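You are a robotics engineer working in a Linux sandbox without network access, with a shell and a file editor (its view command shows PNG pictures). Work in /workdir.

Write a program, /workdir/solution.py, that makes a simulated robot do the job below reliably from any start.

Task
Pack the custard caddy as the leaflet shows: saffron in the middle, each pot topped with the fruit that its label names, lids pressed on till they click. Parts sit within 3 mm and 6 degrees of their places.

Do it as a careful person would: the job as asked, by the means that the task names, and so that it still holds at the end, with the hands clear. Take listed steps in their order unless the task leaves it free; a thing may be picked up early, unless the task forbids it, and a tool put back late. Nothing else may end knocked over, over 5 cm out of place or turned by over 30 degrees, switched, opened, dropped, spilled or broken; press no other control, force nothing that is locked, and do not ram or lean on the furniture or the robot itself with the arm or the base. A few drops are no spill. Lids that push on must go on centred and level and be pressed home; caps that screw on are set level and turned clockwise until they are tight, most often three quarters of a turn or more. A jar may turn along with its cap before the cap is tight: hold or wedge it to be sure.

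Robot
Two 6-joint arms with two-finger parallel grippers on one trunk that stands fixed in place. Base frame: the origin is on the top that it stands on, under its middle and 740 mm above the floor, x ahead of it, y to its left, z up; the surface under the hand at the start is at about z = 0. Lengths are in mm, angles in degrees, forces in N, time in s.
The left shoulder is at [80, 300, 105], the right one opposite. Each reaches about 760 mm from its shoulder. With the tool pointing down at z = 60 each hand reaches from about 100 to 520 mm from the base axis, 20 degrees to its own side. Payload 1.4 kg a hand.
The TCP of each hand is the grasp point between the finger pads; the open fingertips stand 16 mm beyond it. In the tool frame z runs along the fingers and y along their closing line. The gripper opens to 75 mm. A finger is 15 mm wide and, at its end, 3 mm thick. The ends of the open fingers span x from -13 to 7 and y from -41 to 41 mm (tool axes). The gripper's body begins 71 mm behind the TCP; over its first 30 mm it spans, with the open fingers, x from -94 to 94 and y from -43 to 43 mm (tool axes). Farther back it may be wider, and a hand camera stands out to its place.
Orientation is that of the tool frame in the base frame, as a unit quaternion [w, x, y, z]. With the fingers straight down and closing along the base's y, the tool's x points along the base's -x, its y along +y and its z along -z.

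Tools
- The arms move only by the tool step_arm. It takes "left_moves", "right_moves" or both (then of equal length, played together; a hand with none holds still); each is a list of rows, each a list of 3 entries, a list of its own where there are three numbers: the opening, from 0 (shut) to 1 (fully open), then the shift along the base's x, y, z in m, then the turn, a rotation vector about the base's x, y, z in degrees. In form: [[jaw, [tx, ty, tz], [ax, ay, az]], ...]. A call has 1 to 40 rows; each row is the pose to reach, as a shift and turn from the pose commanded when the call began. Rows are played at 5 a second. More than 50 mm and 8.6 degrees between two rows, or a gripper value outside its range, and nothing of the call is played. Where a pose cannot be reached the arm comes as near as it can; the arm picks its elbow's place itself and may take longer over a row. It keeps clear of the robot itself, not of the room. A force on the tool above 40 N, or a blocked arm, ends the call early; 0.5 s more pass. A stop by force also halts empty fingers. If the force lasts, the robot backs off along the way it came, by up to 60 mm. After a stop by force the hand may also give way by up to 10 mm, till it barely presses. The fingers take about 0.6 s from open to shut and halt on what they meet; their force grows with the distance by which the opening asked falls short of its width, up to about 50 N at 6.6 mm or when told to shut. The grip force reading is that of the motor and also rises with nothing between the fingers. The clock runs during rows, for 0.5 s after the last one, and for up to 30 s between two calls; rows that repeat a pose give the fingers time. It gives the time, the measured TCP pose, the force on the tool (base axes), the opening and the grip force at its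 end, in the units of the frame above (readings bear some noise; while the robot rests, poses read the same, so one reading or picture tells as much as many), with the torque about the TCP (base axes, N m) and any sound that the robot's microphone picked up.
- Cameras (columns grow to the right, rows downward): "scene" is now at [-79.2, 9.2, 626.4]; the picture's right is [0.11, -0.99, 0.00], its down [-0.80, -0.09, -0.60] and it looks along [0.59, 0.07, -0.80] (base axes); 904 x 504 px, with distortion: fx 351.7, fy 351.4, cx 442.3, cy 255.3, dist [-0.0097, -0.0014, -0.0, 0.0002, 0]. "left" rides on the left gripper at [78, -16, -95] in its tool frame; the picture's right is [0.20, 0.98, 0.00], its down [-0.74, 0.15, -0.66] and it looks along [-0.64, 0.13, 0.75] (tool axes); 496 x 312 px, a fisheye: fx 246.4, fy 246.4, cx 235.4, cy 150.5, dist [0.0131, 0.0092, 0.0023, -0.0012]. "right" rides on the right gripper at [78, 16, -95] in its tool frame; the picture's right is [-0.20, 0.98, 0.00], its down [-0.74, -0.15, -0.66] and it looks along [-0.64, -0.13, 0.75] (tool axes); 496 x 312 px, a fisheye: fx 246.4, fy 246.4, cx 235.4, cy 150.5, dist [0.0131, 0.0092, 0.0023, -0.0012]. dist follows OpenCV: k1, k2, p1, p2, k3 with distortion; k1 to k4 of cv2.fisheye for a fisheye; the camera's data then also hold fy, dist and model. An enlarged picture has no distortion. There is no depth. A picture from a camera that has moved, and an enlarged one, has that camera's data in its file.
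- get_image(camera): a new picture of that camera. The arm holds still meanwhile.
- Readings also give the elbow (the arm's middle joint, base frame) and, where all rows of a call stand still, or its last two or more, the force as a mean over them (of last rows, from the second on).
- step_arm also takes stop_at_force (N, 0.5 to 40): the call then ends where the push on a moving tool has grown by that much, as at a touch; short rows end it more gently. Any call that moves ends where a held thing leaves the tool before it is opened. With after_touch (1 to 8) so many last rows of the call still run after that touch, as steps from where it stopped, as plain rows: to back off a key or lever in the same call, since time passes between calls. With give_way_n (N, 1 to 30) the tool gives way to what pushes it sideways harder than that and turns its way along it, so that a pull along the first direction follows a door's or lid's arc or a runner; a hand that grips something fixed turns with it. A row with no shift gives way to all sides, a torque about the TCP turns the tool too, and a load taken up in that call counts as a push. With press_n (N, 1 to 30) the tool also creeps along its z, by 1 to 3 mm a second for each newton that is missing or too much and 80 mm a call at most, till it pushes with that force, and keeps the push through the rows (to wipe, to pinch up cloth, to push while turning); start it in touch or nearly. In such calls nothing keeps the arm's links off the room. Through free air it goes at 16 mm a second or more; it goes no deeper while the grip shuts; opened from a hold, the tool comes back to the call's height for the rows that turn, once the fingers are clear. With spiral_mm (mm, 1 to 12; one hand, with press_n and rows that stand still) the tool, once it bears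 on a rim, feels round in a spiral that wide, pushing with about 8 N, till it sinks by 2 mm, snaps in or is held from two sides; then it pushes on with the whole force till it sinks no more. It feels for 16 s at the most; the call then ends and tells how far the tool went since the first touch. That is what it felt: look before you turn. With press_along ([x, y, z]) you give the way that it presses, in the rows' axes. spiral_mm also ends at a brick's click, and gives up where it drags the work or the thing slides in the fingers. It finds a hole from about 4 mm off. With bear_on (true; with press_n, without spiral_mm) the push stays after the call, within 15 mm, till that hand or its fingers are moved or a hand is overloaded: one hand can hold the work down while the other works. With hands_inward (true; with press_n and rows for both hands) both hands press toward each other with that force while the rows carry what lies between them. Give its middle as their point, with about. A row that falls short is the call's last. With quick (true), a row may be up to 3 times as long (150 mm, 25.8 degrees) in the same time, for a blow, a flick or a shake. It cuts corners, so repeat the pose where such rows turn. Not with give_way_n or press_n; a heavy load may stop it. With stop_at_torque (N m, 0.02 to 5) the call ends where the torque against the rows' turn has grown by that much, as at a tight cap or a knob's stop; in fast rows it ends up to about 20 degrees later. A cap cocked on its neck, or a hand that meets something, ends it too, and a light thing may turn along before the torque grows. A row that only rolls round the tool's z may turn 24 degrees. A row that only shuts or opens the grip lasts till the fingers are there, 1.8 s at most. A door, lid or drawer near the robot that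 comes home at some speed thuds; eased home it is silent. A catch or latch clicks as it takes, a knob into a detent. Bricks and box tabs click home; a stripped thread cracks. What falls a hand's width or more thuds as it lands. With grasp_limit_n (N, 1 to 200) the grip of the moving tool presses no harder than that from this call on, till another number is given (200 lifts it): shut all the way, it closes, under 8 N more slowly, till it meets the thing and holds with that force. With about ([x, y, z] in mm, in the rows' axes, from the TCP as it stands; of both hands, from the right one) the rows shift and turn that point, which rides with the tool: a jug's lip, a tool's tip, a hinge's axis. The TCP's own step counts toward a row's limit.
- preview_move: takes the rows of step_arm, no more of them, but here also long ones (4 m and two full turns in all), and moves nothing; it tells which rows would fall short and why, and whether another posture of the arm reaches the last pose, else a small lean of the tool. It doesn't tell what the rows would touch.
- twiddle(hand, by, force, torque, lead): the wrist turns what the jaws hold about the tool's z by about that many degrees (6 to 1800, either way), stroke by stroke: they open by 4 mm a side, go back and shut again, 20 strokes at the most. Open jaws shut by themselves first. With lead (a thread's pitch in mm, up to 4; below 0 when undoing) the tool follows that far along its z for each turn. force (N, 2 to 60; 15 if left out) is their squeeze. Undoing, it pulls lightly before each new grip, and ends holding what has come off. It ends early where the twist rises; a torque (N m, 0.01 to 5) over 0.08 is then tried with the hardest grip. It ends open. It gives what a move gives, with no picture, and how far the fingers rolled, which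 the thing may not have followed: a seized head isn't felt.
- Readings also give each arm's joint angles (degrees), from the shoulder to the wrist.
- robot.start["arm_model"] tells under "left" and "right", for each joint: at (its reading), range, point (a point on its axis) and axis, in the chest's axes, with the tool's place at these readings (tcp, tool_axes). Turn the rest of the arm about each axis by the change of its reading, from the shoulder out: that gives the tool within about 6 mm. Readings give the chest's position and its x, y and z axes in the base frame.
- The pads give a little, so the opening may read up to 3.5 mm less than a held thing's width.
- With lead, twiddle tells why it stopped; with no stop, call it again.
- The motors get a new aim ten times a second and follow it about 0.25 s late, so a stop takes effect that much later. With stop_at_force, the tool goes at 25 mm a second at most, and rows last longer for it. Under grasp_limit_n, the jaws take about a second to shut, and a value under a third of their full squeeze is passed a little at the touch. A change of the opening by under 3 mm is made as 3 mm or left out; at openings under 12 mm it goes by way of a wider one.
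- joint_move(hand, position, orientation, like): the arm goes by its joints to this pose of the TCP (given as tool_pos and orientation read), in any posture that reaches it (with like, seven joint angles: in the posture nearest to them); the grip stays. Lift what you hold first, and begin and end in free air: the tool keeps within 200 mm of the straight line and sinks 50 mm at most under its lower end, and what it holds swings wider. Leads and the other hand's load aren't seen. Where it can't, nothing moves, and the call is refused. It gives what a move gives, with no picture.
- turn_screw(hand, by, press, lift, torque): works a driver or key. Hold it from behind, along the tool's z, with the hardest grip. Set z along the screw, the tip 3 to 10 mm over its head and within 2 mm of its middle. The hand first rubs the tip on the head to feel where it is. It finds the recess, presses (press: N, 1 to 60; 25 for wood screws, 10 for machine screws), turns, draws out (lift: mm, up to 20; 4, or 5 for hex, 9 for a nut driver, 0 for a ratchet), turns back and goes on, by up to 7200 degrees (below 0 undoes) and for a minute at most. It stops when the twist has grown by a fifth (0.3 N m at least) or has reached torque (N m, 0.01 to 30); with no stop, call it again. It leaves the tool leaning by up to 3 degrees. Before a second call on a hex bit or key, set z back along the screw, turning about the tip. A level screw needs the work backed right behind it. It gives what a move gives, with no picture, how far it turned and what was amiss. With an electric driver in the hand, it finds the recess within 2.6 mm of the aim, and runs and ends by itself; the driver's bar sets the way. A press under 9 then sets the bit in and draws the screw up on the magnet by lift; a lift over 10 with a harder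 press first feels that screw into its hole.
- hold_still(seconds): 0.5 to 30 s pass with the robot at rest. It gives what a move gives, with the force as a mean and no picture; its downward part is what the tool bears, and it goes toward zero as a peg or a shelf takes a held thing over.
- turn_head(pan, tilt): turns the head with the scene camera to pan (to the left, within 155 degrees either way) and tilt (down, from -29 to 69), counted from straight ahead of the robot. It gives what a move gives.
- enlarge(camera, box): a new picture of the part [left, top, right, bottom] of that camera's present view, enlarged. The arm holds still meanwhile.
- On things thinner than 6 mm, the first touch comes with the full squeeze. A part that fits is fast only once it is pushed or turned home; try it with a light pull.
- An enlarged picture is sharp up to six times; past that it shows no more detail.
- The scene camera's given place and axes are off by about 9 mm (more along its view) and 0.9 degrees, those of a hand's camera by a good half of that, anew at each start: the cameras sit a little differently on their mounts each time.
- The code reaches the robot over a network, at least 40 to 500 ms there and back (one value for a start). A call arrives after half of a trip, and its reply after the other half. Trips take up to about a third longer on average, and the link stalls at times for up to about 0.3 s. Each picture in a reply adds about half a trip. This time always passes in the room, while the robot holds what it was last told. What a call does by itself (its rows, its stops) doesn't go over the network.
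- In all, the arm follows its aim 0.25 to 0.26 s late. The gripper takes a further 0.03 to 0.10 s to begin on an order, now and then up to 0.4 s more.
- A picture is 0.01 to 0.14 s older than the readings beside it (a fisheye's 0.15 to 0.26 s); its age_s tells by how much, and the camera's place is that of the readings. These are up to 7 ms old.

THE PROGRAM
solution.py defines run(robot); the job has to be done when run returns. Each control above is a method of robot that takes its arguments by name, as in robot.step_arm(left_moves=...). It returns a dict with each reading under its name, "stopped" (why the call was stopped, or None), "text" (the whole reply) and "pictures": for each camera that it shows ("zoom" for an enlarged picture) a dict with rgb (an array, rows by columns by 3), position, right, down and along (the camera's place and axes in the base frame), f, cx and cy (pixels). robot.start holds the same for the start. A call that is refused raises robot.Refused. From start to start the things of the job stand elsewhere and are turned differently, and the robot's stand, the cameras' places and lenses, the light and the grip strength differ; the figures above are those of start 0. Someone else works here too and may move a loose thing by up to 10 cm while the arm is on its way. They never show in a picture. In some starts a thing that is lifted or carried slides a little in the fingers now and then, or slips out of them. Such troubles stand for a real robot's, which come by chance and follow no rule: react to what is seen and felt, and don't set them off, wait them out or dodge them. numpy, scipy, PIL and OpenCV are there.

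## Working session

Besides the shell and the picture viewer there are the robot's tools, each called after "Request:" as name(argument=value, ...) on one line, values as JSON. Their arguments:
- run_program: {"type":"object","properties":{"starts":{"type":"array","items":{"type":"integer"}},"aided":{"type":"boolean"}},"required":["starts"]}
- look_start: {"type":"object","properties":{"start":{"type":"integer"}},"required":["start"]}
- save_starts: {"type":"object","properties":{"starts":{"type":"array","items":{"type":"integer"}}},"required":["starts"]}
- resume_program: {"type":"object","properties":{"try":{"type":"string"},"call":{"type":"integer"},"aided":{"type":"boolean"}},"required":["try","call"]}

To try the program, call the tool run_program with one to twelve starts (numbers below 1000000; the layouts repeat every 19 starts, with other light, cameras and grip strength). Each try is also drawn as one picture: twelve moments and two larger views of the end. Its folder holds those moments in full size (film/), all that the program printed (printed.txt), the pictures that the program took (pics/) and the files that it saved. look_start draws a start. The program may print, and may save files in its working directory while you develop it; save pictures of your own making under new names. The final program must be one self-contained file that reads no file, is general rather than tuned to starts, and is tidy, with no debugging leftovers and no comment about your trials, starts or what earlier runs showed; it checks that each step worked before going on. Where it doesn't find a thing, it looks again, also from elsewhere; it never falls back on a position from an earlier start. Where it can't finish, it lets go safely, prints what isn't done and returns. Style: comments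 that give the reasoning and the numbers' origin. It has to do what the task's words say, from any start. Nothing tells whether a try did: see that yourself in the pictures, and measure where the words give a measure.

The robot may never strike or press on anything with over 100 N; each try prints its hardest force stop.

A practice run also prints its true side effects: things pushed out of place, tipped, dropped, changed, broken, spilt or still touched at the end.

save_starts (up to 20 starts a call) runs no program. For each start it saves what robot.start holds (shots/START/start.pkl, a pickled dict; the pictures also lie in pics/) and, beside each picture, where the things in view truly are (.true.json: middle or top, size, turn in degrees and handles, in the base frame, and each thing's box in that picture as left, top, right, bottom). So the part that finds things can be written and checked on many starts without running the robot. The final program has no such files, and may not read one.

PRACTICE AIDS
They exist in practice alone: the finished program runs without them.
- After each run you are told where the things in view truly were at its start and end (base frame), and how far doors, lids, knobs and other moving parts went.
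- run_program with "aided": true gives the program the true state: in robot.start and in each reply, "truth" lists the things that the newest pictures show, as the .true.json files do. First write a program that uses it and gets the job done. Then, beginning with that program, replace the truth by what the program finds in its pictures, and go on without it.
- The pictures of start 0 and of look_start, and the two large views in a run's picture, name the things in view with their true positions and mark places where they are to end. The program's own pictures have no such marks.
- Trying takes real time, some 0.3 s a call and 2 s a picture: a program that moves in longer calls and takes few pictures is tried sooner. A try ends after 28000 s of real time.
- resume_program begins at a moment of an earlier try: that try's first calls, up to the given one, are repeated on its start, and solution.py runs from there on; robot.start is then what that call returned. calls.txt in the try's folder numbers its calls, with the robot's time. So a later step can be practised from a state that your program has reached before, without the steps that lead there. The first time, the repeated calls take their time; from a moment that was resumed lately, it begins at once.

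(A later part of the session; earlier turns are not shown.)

```bash
cd /workdir; wc -l src/*.py; cat build.sh
```

```text
    8 src/00_head.py
   99 src/10_geometry.py
  136 src/20_kinematics.py
  288 src/30_edges.py
   68 src/35_solids.py
  213 src/40_shapes.py
  160 src/50_robot.py
   78 src/60_room.py
  255 src/70_survey.py
  191 src/80_plan.py
  412 src/90_job.py
 1908 total
#!/bin/bash
# ./build.sh [extra files]: solution.py = src/*.py + extras ; also dev/sol.py (no extras) for offline use
cd /workdir; cat src/*.py > dev/sol.py; cat dev/sol.py "$@" > solution.py; python3 -m py_compile solution.py
```

```bash
cd /workdir; cat src/00_head.py src/10_geometry.py src/20_kinematics.py
```

```text
"""Pack the custard caddy."""
import cv2
import numpy as np
from scipy.ndimage import gaussian_filter1d
from scipy.optimize import least_squares
from scipy.spatial import ConvexHull
from scipy.spatial.transform import Rotation


# ---------------------------------------------------------------------------
# Geometry. Lengths are in mm and angles in radians; a pose is a 4 x 4 matrix.
# Most helpers also take stacks of poses.
# ---------------------------------------------------------------------------

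DEG = np.pi / 180
X, Y, UP = np.eye(3)


class Trouble(Exception):
    """A step didn't work; the message says which."""


def norm(v):
    return np.linalg.norm(v, axis=-1)


def unit(v):
    return v / (norm(v)[..., None] + 1e-12)


def rot(turn):
    turn = np.asarray(turn, float)
    return Rotation.from_rotvec(turn.reshape(-1, 3)).as_matrix().reshape(turn.shape + (3,))


def rot_about(axis, angle):
    return rot(np.asarray(angle, float)[..., None] * axis)


def turn_of(R):
    return Rotation.from_matrix(R.reshape(-1, 3, 3)).as_rotvec().reshape(R.shape[:-1])


def pose(R=np.eye(3), p=(0, 0, 0)):
    R, p = np.asarray(R, float), np.asarray(p, float)
    T = np.zeros(np.broadcast_shapes(R.shape[:-2], p.shape[:-1]) + (4, 4))
    T[..., :3, :3], T[..., :3, 3], T[..., 3, 3] = R, p, 1
    return T


def inv(T):
    R = np.swapaxes(T[..., :3, :3], -1, -2)
    return pose(R, -(R @ T[..., :3, 3:])[..., 0])


def place_of(T, points):
    """Points (n x 3, or one) of frame T in the frame that T is given in."""
    points = np.asarray(points, float)
    if points.ndim == 1:
        return T[..., :3, :3] @ points + T[..., :3, 3]
    return points @ np.swapaxes(T[..., :3, :3], -1, -2) + T[..., None, :3, 3]


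def shifted(T, shift):
    return pose(T[..., :3, :3], T[..., :3, 3] + shift)


def moved(T, step):
    """T shifted by step[:3] and turned about its own origin by step[3:], in outer axes."""
    return pose(rot(step[..., 3:]) @ T[..., :3, :3], T[..., :3, 3] + step[..., :3])


def step_between(A, B):
    """The step that moves A onto B."""
    turn = turn_of(B[..., :3, :3] @ np.swapaxes(A[..., :3, :3], -1, -2))
    return np.concatenate([B[..., :3, 3] - A[..., :3, 3], turn], -1)


def standing(x, y, z, yaw=0.0):
    return pose(rot_about(UP, yaw), np.stack(np.broadcast_arrays(x, y, z), -1))


def tilt_of(T):
    return np.arccos(np.clip(T[..., 2, 2], -1, 1))


def yaw_of(T):
    return np.arctan2(T[..., 1, 0], T[..., 0, 0])


def least_turn(a, b):
    """The smallest rotation that takes direction a to direction b."""
    axis = np.cross(a, b)
    if norm(axis) < 1e-9 and a @ b < 0:
        return rot(np.pi * unit(np.cross(a, X if abs(a[0]) < 0.9 else Y)))
    return rot(unit(axis) * np.arctan2(norm(axis), a @ b))


def tool_axes(heading, lean):
    """Fingers down and closing level, their tips swung by `lean` toward `heading`."""
    return rot_about(UP, heading) @ rot_about(Y, -np.asarray(lean)) @ np.diag([-1.0, 1.0, -1.0])


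def grid(*axes):
    """All combinations of the given values, one flat array for each axis."""
    return [a.ravel() for a in np.meshgrid(*axes, indexing="ij")]


# ---------------------------------------------------------------------------
# Kinematics. The numbers are robot.start["arm_model"] turned to the posture
# with the upper arm upright and the forearm and tool level, counted from the
# foot of the first axis. The dummy third joint is left out.
# ---------------------------------------------------------------------------

FOOT = {"left": np.array([60.0, 300, 0]), "right": np.array([60.0, -300, 0])}
JOINT_AT = np.array([[0, 0, 64], [20, 0, 105], [20, 0, 369], [265, 0, 429],
                     [339.1, 0, 429], [339.1, 0, 429]])
JOINT_AXIS = np.array([UP, Y, Y, Y, UP, X])
TOOL_AT_ZERO = pose([[0, 0, 1], [0, 1, 0], [-1, 0, 0]], [505.4, 0, 385])
WRIST_IN_TOOL = place_of(inv(TOOL_AT_ZERO), JOINT_AT[5])
UPPER_ARM, FOREARM, WRIST_LINK = 264.0, np.hypot(245, 60), 74.1
ELBOW_STRAIGHT = -np.arctan2(245, 60)
# The joints' ranges, less a few degrees for corrections; the elbow stays 14 degrees from straight.
JOINT_LOW = np.array([-140, -80, -62, -84, -80, -112]) * DEG
JOINT_HIGH = np.array([140, 110, 78, 84, 80, 112]) * DEG
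# Rough link weights (N) and centres; they only shape the sag, whose size is calibrated.
LINK_WEIGHT = [0, 14.4, 9.6, 4.6, 3.9, 5.9]
LINK_CENTRE = np.array([[0, 0, 80], [20, 0, 237], [142, 0, 399], [302, 0, 429],
                        [339, 0, 429], [405, 0, 429]])


def link_poses(q):
    """How each of the six links has moved from the zero posture."""
    T, links = np.eye(4), []
    for k in range(6):
        R = rot_about(JOINT_AXIS[k], q[..., k])
        T = T @ pose(R, JOINT_AT[k] - R @ JOINT_AT[k])
        links.append(T)
    return links


def forward(q):
    return link_poses(q)[5] @ TOOL_AT_ZERO


def inverse(T):
    """Joint angles (elbow up) for tool poses. Too far away gives a straight elbow."""
    wrist = place_of(T, WRIST_IN_TOOL)
    yaw = np.arctan2(wrist[..., 1], wrist[..., 0])
    R = rot_about(UP, -yaw) @ T[..., :3, :3] @ TOOL_AT_ZERO[:3, :3].T
    pitch = np.arctan2(-R[..., 2, 0], R[..., 0, 0])
    pitch = np.where(pitch < -np.pi / 2, pitch + 2 * np.pi, pitch)
    out = norm(wrist[..., :2]) - WRIST_LINK * np.cos(pitch) - JOINT_AT[1, 0]
    up = wrist[..., 2] + WRIST_LINK * np.sin(pitch) - JOINT_AT[1, 2]
    bend = np.arccos(np.clip((out ** 2 + up ** 2 - UPPER_ARM ** 2 - FOREARM ** 2)
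                             / (2 * UPPER_ARM * FOREARM), -1, 1))
    shoulder = np.arctan2(out, up) - np.arctan2(FOREARM * np.sin(bend),
                                                UPPER_ARM + FOREARM * np.cos(bend))
    elbow = bend + ELBOW_STRAIGHT
    return np.stack([yaw, shoulder, elbow, pitch - shoulder - elbow,
                     np.arcsin(np.clip(R[..., 1, 0], -1, 1)),
                     np.arctan2(-R[..., 1, 2], R[..., 1, 1])], -1)


def gravity_torques(q):
    """The torque (N m) of the arm's own weight about each joint."""
    links = link_poses(q)
    moment, weight, torques = 0.0, 0.0, []
    for k in range(5, -1, -1):
        moment = moment + LINK_WEIGHT[k] * place_of(links[k], LINK_CENTRE[k])
        weight += LINK_WEIGHT[k]
        lever = moment - weight * place_of(links[k], JOINT_AT[k])
        torques.append(np.sum(np.cross(lever, -UP) * (links[k][..., :3, :3] @ JOINT_AXIS[k]), -1))
    return np.stack(torques[::-1], -1) / 1000


class ArmModel:
    """Turns the motors' readings into the true tool pose, and back.

    The errors are a misplaced camera (6 numbers), the joints' zeros (6), their sag under
    load (6) and a misplaced foot (6). Before any picture each is taken to lie within SPREAD
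    of USUAL: the sizes that the robot's description gives, and a sag of some tenths of a
    degree per N m in the small wrist motors.
    """

    USUAL = np.r_[np.zeros(12), np.array([0, 0.03, 0.05, 0.3, 0.3, 0]) * DEG, np.zeros(6)]
    SPREAD = np.r_[[6.0] * 3, [0.5 * DEG] * 3, np.array([1.5, 0.7, 0.8, 2.5, 1.5, 1.8]) * DEG,
                   np.array([0.01, 0.03, 0.06, 0.15, 0.15, 0.01]) * DEG,
                   [12.0, 12.0, 4.0], np.array([0.6, 0.8, 1.2]) * DEG]

    def __init__(self, side, given_mount, errors=USUAL):
        self.side, self.given_mount, self.errors = side, given_mount, errors
        self.mount = moved(given_mount, errors[:6])
        self.given_foot = pose(p=FOOT[side])
        self.foot = moved(self.given_foot, errors[18:])

    def bend(self, q):
        return self.errors[6:12] + self.errors[12:18] * gravity_torques(q)

    def joints_read(self, reading):
        return inverse(inv(self.given_foot) @ reading)

    def reading_at(self, q):
        return self.given_foot @ forward(q)

    def tool_at(self, q):
        return self.foot @ forward(q + self.bend(q))

    def joints_for(self, tool):
        """The readings of the joints that put the tool truly at this pose."""
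        q = inverse(inv(self.foot) @ tool)
        return q - self.bend(q - self.errors[6:12])

    def slack(self, tool):
        """How far the joints stay from their limits there; negative if out of reach."""
        q = self.joints_for(tool)
        room = np.minimum(q - JOINT_LOW, JOINT_HIGH - q).min(-1)
        bent = inverse(inv(self.foot) @ tool)[..., 2] > ELBOW_STRAIGHT + 10 * DEG
        return np.where(bent, room, -1.0)

    def calibrated(self, sightings, fingers):
        """The model that best explains (joint readings, true camera pose) pairs.

        `fingers` is the Fit of the tool in the camera's picture, if there is one. A pose is
        trusted to 0.5 mm and 0.15 degrees: the rounding of the readings and the joints' play.
        """
        q = np.array([s[0] for s in sightings])
        seen = np.array([s[1] for s in sightings])
        noise = np.r_[[0.5] * 3, [0.15 * DEG] * 3]

        def trial(z):
            return ArmModel(self.side, self.given_mount, self.USUAL + z * self.SPREAD)

        def misfit(z):
            model = trial(z)
            parts = [z, (step_between(seen, model.tool_at(q) @ model.mount) / noise).ravel()]
            if fingers is not None:
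                parts.append(fingers.weight @ step_between(fingers.pose, inv(model.mount)))
            return np.concatenate(parts)

        start = (self.errors - self.USUAL) / self.SPREAD
        return trial(least_squares(misfit, start, loss="soft_l1", f_scale=2.0).x)
```

```bash
cd /workdir; cat src/30_edges.py src/35_solids.py
```

```text
# ---------------------------------------------------------------------------
# Fitting shapes to pictures. A shape lists samples of the edges that it shows
# to an eye, one a row: the point, the direction along the edge, a direction
# across it, and the change of colour expected on crossing that way. A colour
# is three logarithms: of the brightness, of red over green and of green over
# blue. Differences of these don't depend on the light or the colour cast.
# ---------------------------------------------------------------------------

POINT, ALONG, ACROSS, CHANGE = slice(0, 3), slice(3, 6), slice(6, 9), slice(9, 12)


def brighter(size):
    return [size, 0, 0]


def any_change(size):
    """An edge of about this contrast, which may go either way."""
    return [size, np.nan, np.nan]


def edge_rows(points, along, across, change):
    return np.hstack([np.broadcast_to(np.asarray(a, float), points.shape)
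                      for a in (points, along, across, change)])


def line(a, b, across, count, change):
    a, b = np.asarray(a, float), np.asarray(b, float)
    share = (np.arange(count)[:, None] + 1) / (count + 1)
    return edge_rows(a + share * (b - a), unit(b - a), across, change)


def rectangle(x0, x1, y0, y1, z, spacing, change):
    nx, ny = max(2, round((x1 - x0) / spacing)), max(2, round((y1 - y0) / spacing))
    return np.vstack([line((x0, y0, z), (x1, y0, z), -Y, nx, change),
                      line((x0, y1, z), (x1, y1, z), Y, nx, change),
                      line((x0, y0, z), (x0, y1, z), -X, ny, change),
                      line((x1, y0, z), (x1, y1, z), X, ny, change)])


def arc(radius, z, change, eye=X, span=(0, 180), count=48, centre=(0, 0)):
    """The part of a level circle that lies `span` degrees either way from the eye's side."""
    angle = (np.arange(count) + 0.5) * 360 / count - 180
    angle = angle[(abs(angle) >= span[0]) & (abs(angle) <= span[1])] * DEG
    angle = angle + np.arctan2(eye[1], eye[0])
    out = np.stack([np.cos(angle), np.sin(angle), 0 * angle], 1)
    return edge_rows(radius * out + [centre[0], centre[1], z], np.cross(UP, out), out, change)


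class Convex:
    """The hull of some points, its faces coloured by `paint(centres, normals)`.

    Colours count against the white of the table and the boards. The edges that show
    are the outline, and the creases between faces of unlike colour.
    """

    def __init__(self, cloud, paint, count):
        hull = ConvexHull(cloud)
        self.cloud, self.count, self.planes = cloud[hull.vertices], count, hull.equations
        a, b, c = cloud[hull.simplices.T]
        self.centres, self.areas = (a + b + c) / 3, norm(np.cross(b - a, c - a)) / 2
        self.colours = np.broadcast_to(paint(self.centres, self.planes[:, :3]), self.centres.shape)
        face, corner = np.nonzero(hull.neighbors > np.arange(len(self.planes))[:, None])
        self.faces = np.stack([face, hull.neighbors[face, corner]], 1)
        self.starts = cloud[hull.simplices[face, (corner + 1) % 3]]
        self.spans = cloud[hull.simplices[face, (corner + 2) % 3]] - self.starts
        self.crease = norm(np.diff(self.colours[self.faces], axis=1)[:, 0]) > 0.15

    def edges(self, eye):
        facing = (self.planes @ np.r_[eye, 1] > 0)[self.faces]
        shown = np.flatnonzero((facing[:, 0] != facing[:, 1]) | (facing[:, 0] & self.crease))
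        ends = np.cumsum(norm(np.cross(self.spans[shown], unit(self.starts[shown] - eye))))
        at = (np.arange(self.count) + 0.5) * ends[-1] / self.count
        pick = np.searchsorted(ends, at)
        k = shown[pick]
        share = (ends[pick] - at) / np.diff(ends, prepend=0)[pick]
        points = self.starts[k] + share[:, None] * self.spans[k]
        near, far = np.where(facing[k, :1], self.faces[k], self.faces[k, ::-1]).T
        across = unit(np.cross(self.spans[k], points - eye))
        across *= np.sign(np.sum(across * (points - self.centres[near]), 1))[:, None]
        change = facing[k].all(1)[:, None] * self.colours[far] - self.colours[near]
        return edge_rows(points, unit(np.cross(across, points - eye)), across, change)


class View:
    """An enlarged picture (these have no distortion) and the pose of its camera.

    It is `plain` while the things of interest are seen against the white table.
    """

    def __init__(self, picture, camera):
        self.rgb = np.asarray(picture["rgb"])
        self.f, self.centre = picture["f"], np.array([picture["cx"], picture["cy"]])
        self.size = np.array(self.rgb.shape[1::-1])
        self.camera, self.plain = camera, True
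        self.hidden = np.zeros(self.rgb.shape[:2], np.uint8)
        self._colours = {}

    @property
    def eye(self):
        return self.camera[:3, 3]

    def colours(self, blur):
        """The smoothed picture's colours; 8 is added to quieten the grain in the dark."""
        if blur not in self._colours:
            rgb = cv2.GaussianBlur(self.rgb.astype(np.float32), (0, 0), blur) + 8
            log = np.log(rgb)
            self._colours[blur] = np.dstack([np.log(cv2.cvtColor(rgb, cv2.COLOR_RGB2GRAY)), log[..., :2] - log[..., 1:]])
        return self._colours[blur]

    def depth(self, points):
        return (points - self.eye) @ self.camera[:3, 2]

    def project(self, points):
        local = (points - self.eye) @ self.camera[:3, :3]
        return self.centre + self.f * local[..., :2] / np.maximum(local[..., 2:], 1.0)

    def ray(self, pixel):
        flat = (np.asarray(pixel, float) - self.centre) / self.f
        return unit(flat @ self.camera[:3, :2].T + self.camera[:3, 2])

    def point_at_height(self, pixel, z):
        ray = self.ray(pixel)
        return self.eye + ray * (z - self.eye[2]) / np.minimum(ray[..., 2:], -1e-3)

    def shows(self, pixels):
        inside = np.all((pixels > 2) & (pixels < self.size - 3), -1)
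        at = np.clip(np.rint(pixels), 0, self.size - 1).astype(int)
        return inside & (self.hidden[at[..., 1], at[..., 0]] == 0)

    def paint(self, mask, points, margin=0.0):
        """Fills the silhouette of convex points, widened by `margin` mm, in a mask."""
        points = points[self.depth(points) > 15]
        if len(points) >= 3:
            hull = cv2.convexHull(np.clip(self.project(points), -9000, 9000).astype(np.int32))
            cv2.fillConvexPoly(mask, hull, 1)
            width = round(2 * margin * self.f / self.depth(points).mean())
            if width > 1:
                cv2.polylines(mask, [hull], True, 1, min(width, 200))
        return mask

    def hide(self, points, margin=0.0):
        self.paint(self.hidden, points, margin)


class Crossings:
    """For one shape in one view: how much of an edge there is along each sample's normal."""

    def __init__(self, shape, T, view, basis, reach):
        rows = shape.edges(place_of(inv(T), view.eye))
        self.expected = len(rows)
        rows = rows[view.shows(view.project(place_of(T, rows[:, POINT])))]
        self.view, self.points = view, rows[:, POINT]
        points = place_of(T, self.points)
        self.pixels = view.project(points)
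        along = unit(view.project(points + 0.05 * rows[:, ALONG] @ T[:3, :3].T) - self.pixels)
        across = view.project(points + 0.05 * rows[:, ACROSS] @ T[:3, :3].T) - self.pixels
        self.normal = along @ np.array([[0.0, 1], [-1, 0]])
        self.normal *= np.sign(np.sum(self.normal * across, 1))[:, None]
        self.slopes = self.slopes_at(T, basis)
        # Sample no finer than the shape's own detail, so that big soft edges look sharp.
        self.pixels_per_mm = view.f / max(view.depth(T[:3, 3]), 40.0)
        self.pitch = float(np.clip(np.round(2 * shape.detail * self.pixels_per_mm) / 2, 1, 4))
        wanted = reach * self.pixels_per_mm if reach else 2.5 * norm(self.slopes).max(initial=0)
        self.half = int(np.clip(wanted / self.pitch, 3, 90))
        self.strength = self.measure(along, rows[:, CHANGE]) if len(rows) else np.zeros((0, 2 * self.half + 1))

    def offsets_at(self, T):
        moved_to = self.view.project(place_of(T, self.points))
        return np.sum((moved_to - self.pixels) * self.normal, -1)

    def slopes_at(self, T, basis):
        return ((self.offsets_at(moved(T, 1e-3 * basis.T)) - self.offsets_at(T)) / 1e-3).T

    def measure(self, along, change):
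        steps = np.arange(-self.half - 3, self.half + 4)[:, None] * self.pitch
        colours = 0.0
        for side in (-1.5, 0.0, 1.5):
            at = self.pixels[:, None] + steps * self.normal[:, None] + side * self.pitch * along[:, None]
            colours = colours + cv2.remap(self.view.colours(0.7 * self.pitch), at.astype(np.float32), None,
                                          cv2.INTER_LINEAR, borderMode=cv2.BORDER_REPLICATE) / 3
        # Brightness is sharp: half of a change falls within one sample either side. The cameras
        # smear hue, so that is compared three samples either side.
        light, hue = colours[:, 4:-2, 0] - colours[:, 2:-4, 0], colours[:, 6:, 1:] - colours[:, :-6, 1:]
        wanted_light, wanted_hue = change[:, :1], np.nan_to_num(change[:, 1:])
        by_light = light / (0.5 * wanted_light + 1e-6)
        by_light = np.where(np.isnan(change[:, 1:2]), abs(by_light), np.maximum(by_light, 0))
        # Where the hue changes it decides, for a shadow can reverse the brightness; that only sharpens.
        like = np.einsum("nsc,nc->ns", hue, unit(wanted_hue))
        unlike = np.sqrt(np.maximum(norm(hue) ** 2 - like ** 2, 0))
        by_hue = np.clip((like - 0.5 * unlike) / (0.6 * norm(wanted_hue)[:, None] + 1e-6), 0, 1.5)
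        if not self.view.plain:
            by_hue = np.minimum(norm(hue) / 0.25 + abs(light) / 0.15, 1.5)
        by_hue *= 0.8 + 0.5 * np.sqrt(abs(light) / (0.5 * abs(wanted_light) + 0.1))
        return np.where(norm(wanted_hue)[:, None] > 0.2, by_hue, by_light)

    def nearest(self, width):
        """The best edge within about `width` samples of each sample: its offset and strength."""
        s, k = self.strength, np.arange(len(self.strength))
        peak = (s[:, 1:-1] >= s[:, :-2]) & (s[:, 1:-1] > s[:, 2:])
        near = np.exp(-0.5 * (np.arange(1 - self.half, self.half) / width) ** 2)
        j = np.argmax(np.tanh(s[:, 1:-1]) * peak * near, 1) + 1
        left, top, right = s[k, j - 1], s[k, j], s[k, j + 1]
        fine = np.clip(0.5 * (left - right) / np.minimum(left - 2 * top + right, -1e-9), -0.5, 0.5)
        return j - self.half + fine, top * peak[k, j - 1]


class Fit:
    """A fitted pose, the share of the edges in view that were found, and the share in view.

    `weight` times a step from the pose gives that step in standard deviations.
    """

    def __init__(self, T, score=0.0, shown=0.0, weight=np.zeros((6, 6))):
        self.pose, self.score, self.shown, self.weight = T, score, shown, weight


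def freedom(shift, turn=0.0, axes=np.eye(3), lever=(0, 0, 0)):
    """Columns: the steps of one standard deviation that a fit may make.

    Shifts (mm) and turns (degrees) count along `axes`; the turns are about the point that
    lies at `lever` from the shape's origin.
    """
    shifts = (axes * np.broadcast_to(shift, 3)).T
    turns = (axes * np.broadcast_to(turn, 3) * DEG).T
    steps = np.vstack([np.hstack([shifts, 0 * shifts]),
                       np.hstack([np.cross(lever, turns), turns])])
    return steps[norm(steps) > 0].T


def search(shape, T, view, basis, rng):
    """Random search, coarse to fine, for the step that lays most samples on edges."""
    c = Crossings(shape, T, view, basis, None)
    count, samples = basis.shape[1], np.arange(len(c.strength))
    mean, spread = np.zeros(count), np.eye(count)
    for share in (0.12, 0.08, 0.05, 0.03, 0.02):
        trials = mean + rng.standard_normal((700, count)) @ spread.T
        trials[0] = mean
        blur = max(0.8, share * c.half / 2.5)
        strength = gaussian_filter1d(np.tanh(c.strength ** 2), blur, axis=1) * max(1.0, blur)
        strength[:, [0, -1]] = 0
        at = np.clip(np.rint(trials @ c.slopes.T / c.pitch).astype(int) + c.half, 0, 2 * c.half)
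        found = strength[samples, at].sum(1) / (len(samples) + 1)
        best = trials[np.argsort(0.004 * np.sum(trials ** 2, 1) - found)[:24]]
        mean = best[:5].mean(0)
        spread = np.linalg.cholesky((best - mean).T @ (best - mean) / 20 + 1e-4 * np.eye(count))
    return moved(T, basis @ mean)


def refine(shape, T, view, basis, prior):
    """Gauss-Newton on the nearest edges, in ever narrower windows, held gently to `prior`."""
    unbasis = np.linalg.pinv(basis)
    for width in (4.0, 2.5, 1.5, 1.0, 1.0):
        c = Crossings(shape, T, view, basis, 3 * width * shape.detail)
        offset, strength = c.nearest(width)
        slopes, trust = c.slopes / c.pitch, np.tanh(strength ** 2)
        drift, z = unbasis @ step_between(prior, T), np.zeros(basis.shape[1])
        for _ in range(4):
            # Neighbouring samples err alike, so each is given an error of a whole sample.
            weights = trust / (1 + ((offset - slopes @ z) / (0.5 * width)) ** 2)
            z = np.linalg.solve(slopes.T @ (weights[:, None] * slopes) + np.eye(len(z)),
                                slopes.T @ (weights * offset) - drift)
        T = moved(T, basis @ z)
    hits = trust * np.exp(-0.5 * (offset - slopes @ z) ** 2)
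    values, vectors = np.linalg.eigh(slopes.T @ (weights[:, None] * slopes))
    return Fit(T, hits.sum() / max(len(hits), 12), len(hits) / c.expected,
               (vectors * np.sqrt(np.maximum(values, 0))).T @ unbasis)


def fit(shape, guesses, view, leeway, tries=1):
    """The best Fit of a shape in a view, from one or more guesses at its pose.

    `leeway` is a freedom, or a function that gives the freedom for a guess. A shape that is
    larger than its model looks nearer; `shape.doubt` is that share, which is taken out again.
    """
    rng, best = np.random.default_rng(0), None
    for guess in np.reshape(guesses, (-1, 4, 4)):
        nearer = np.r_[shape.doubt * (view.eye - guess[:3, 3]), 0, 0, 0]
        basis = np.column_stack([leeway(guess) if callable(leeway) else leeway, nearer])
        for _ in range(tries):
            T = guess
            for share in (1.0, 0.4):
                T = search(shape, T, view, share * basis, rng)
            result = refine(shape, T, view, basis, guess)
            result.pose = moved(result.pose, -nearer * (np.linalg.pinv(basis)[-1] @ step_between(guess, result.pose)))
            if best is None or result.score * result.shown > best.score * best.shown:
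                best = result
    return best


# ---------------------------------------------------------------------------
# Solids, for keeping clear of things and for knowing what hides what.
# ---------------------------------------------------------------------------

def ring(radius, z, count=24):
    angle = np.arange(count) * 2 * np.pi / count
    return np.stack([radius * np.cos(angle), radius * np.sin(angle), z + 0 * angle], 1)


def turned(*profile, count=48):
    """Points on a body of revolution, from (radius, z) pairs."""
    return np.vstack([ring(radius, z, count) for radius, z in profile])


def block(low, high, spacing):
    """Points all over the surface of a box."""
    axes = [np.linspace(a, b, 1 + int(np.ceil((b - a) / spacing))) for a, b in zip(low, high)]
    points = np.stack(grid(*axes), 1)
    return points[np.any((points == low) | (points == high), 1)]


class Prism:
    """An upright box, or with `rounded` a cylinder, between two corners, less its `hollows`."""

    def __init__(self, low, high, rounded=False, hollows=()):
        low, high = np.array(low, float), np.array(high, float)
        self.middle, self.half, self.hollows = (low + high) / 2, (high - low) / 2, hollows
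        self.radius = self.half[:2].min() if rounded else 0.0
        self.core = self.half[:2] - self.radius
        corners = np.stack(grid([-1, 1], [-1, 1], [-1, 1]), 1) * np.r_[self.core, self.half[2]]
        self.cloud = np.unique((self.middle + corners[:, None] + ring(self.radius, 0, 16)).reshape(-1, 3), axis=0)

    def distance(self, points):
        """Signed distance from the surface, negative inside."""
        offset = abs(points - self.middle)
        flat = offset[..., :2] - self.core
        side = norm(np.maximum(flat, 0)) + np.minimum(flat.max(-1), 0) - self.radius
        end = offset[..., 2] - self.half[2]
        distance = np.hypot(np.maximum(side, 0), np.maximum(end, 0)) + np.minimum(np.maximum(side, end), 0)
        for hollow in self.hollows:
            distance = np.maximum(distance, -hollow.distance(points))
        return distance


def bore(radius, floor, x=0, y=0):
    return Prism((x - radius, y - radius, floor), (x + radius, y + radius, 500), rounded=True)


# A finger's sections as measured in the hand's pictures: z, back x, front x, thickness.
FINGER = np.array([[16.5, -7, 6, 3], [3, -18, 6.5, 5], [-12, -31, 7, 7.5], [-35, -52, 8, 17], [-60, -70, 11, 28]])
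# The gripper's body lies behind the fingers; the wrist's motors follow it up to 270 mm from the TCP.
BODY = np.vstack([block((-94, -45, -180), (12, 45, -71), 28), block((-84, -40, -270), (-4, 40, -215), 45)])
CAMERA_CASE = block((-15, -15, -28), (15, 15, 4), 16)


def finger_points(opening):
    points = []
    for z in (16.5, 13, 9.5, 6, 1, -5, -12, -23, -35, -48, -60):
        back, front, thickness = (np.interp(-z, -FINGER[:, 0], column) for column in FINGER[:, 1:].T)
        x, y, side = grid(np.linspace(back, front, 2 + int((front - back) / 12)), [0, thickness], [-1, 1])
        points.append(np.stack([x, side * (opening / 2 + y), z + 0 * x], 1))
    return np.vstack(points)


def hand_points(opening, mount):
    return np.vstack([finger_points(opening), BODY, place_of(mount, CAMERA_CASE)])
```

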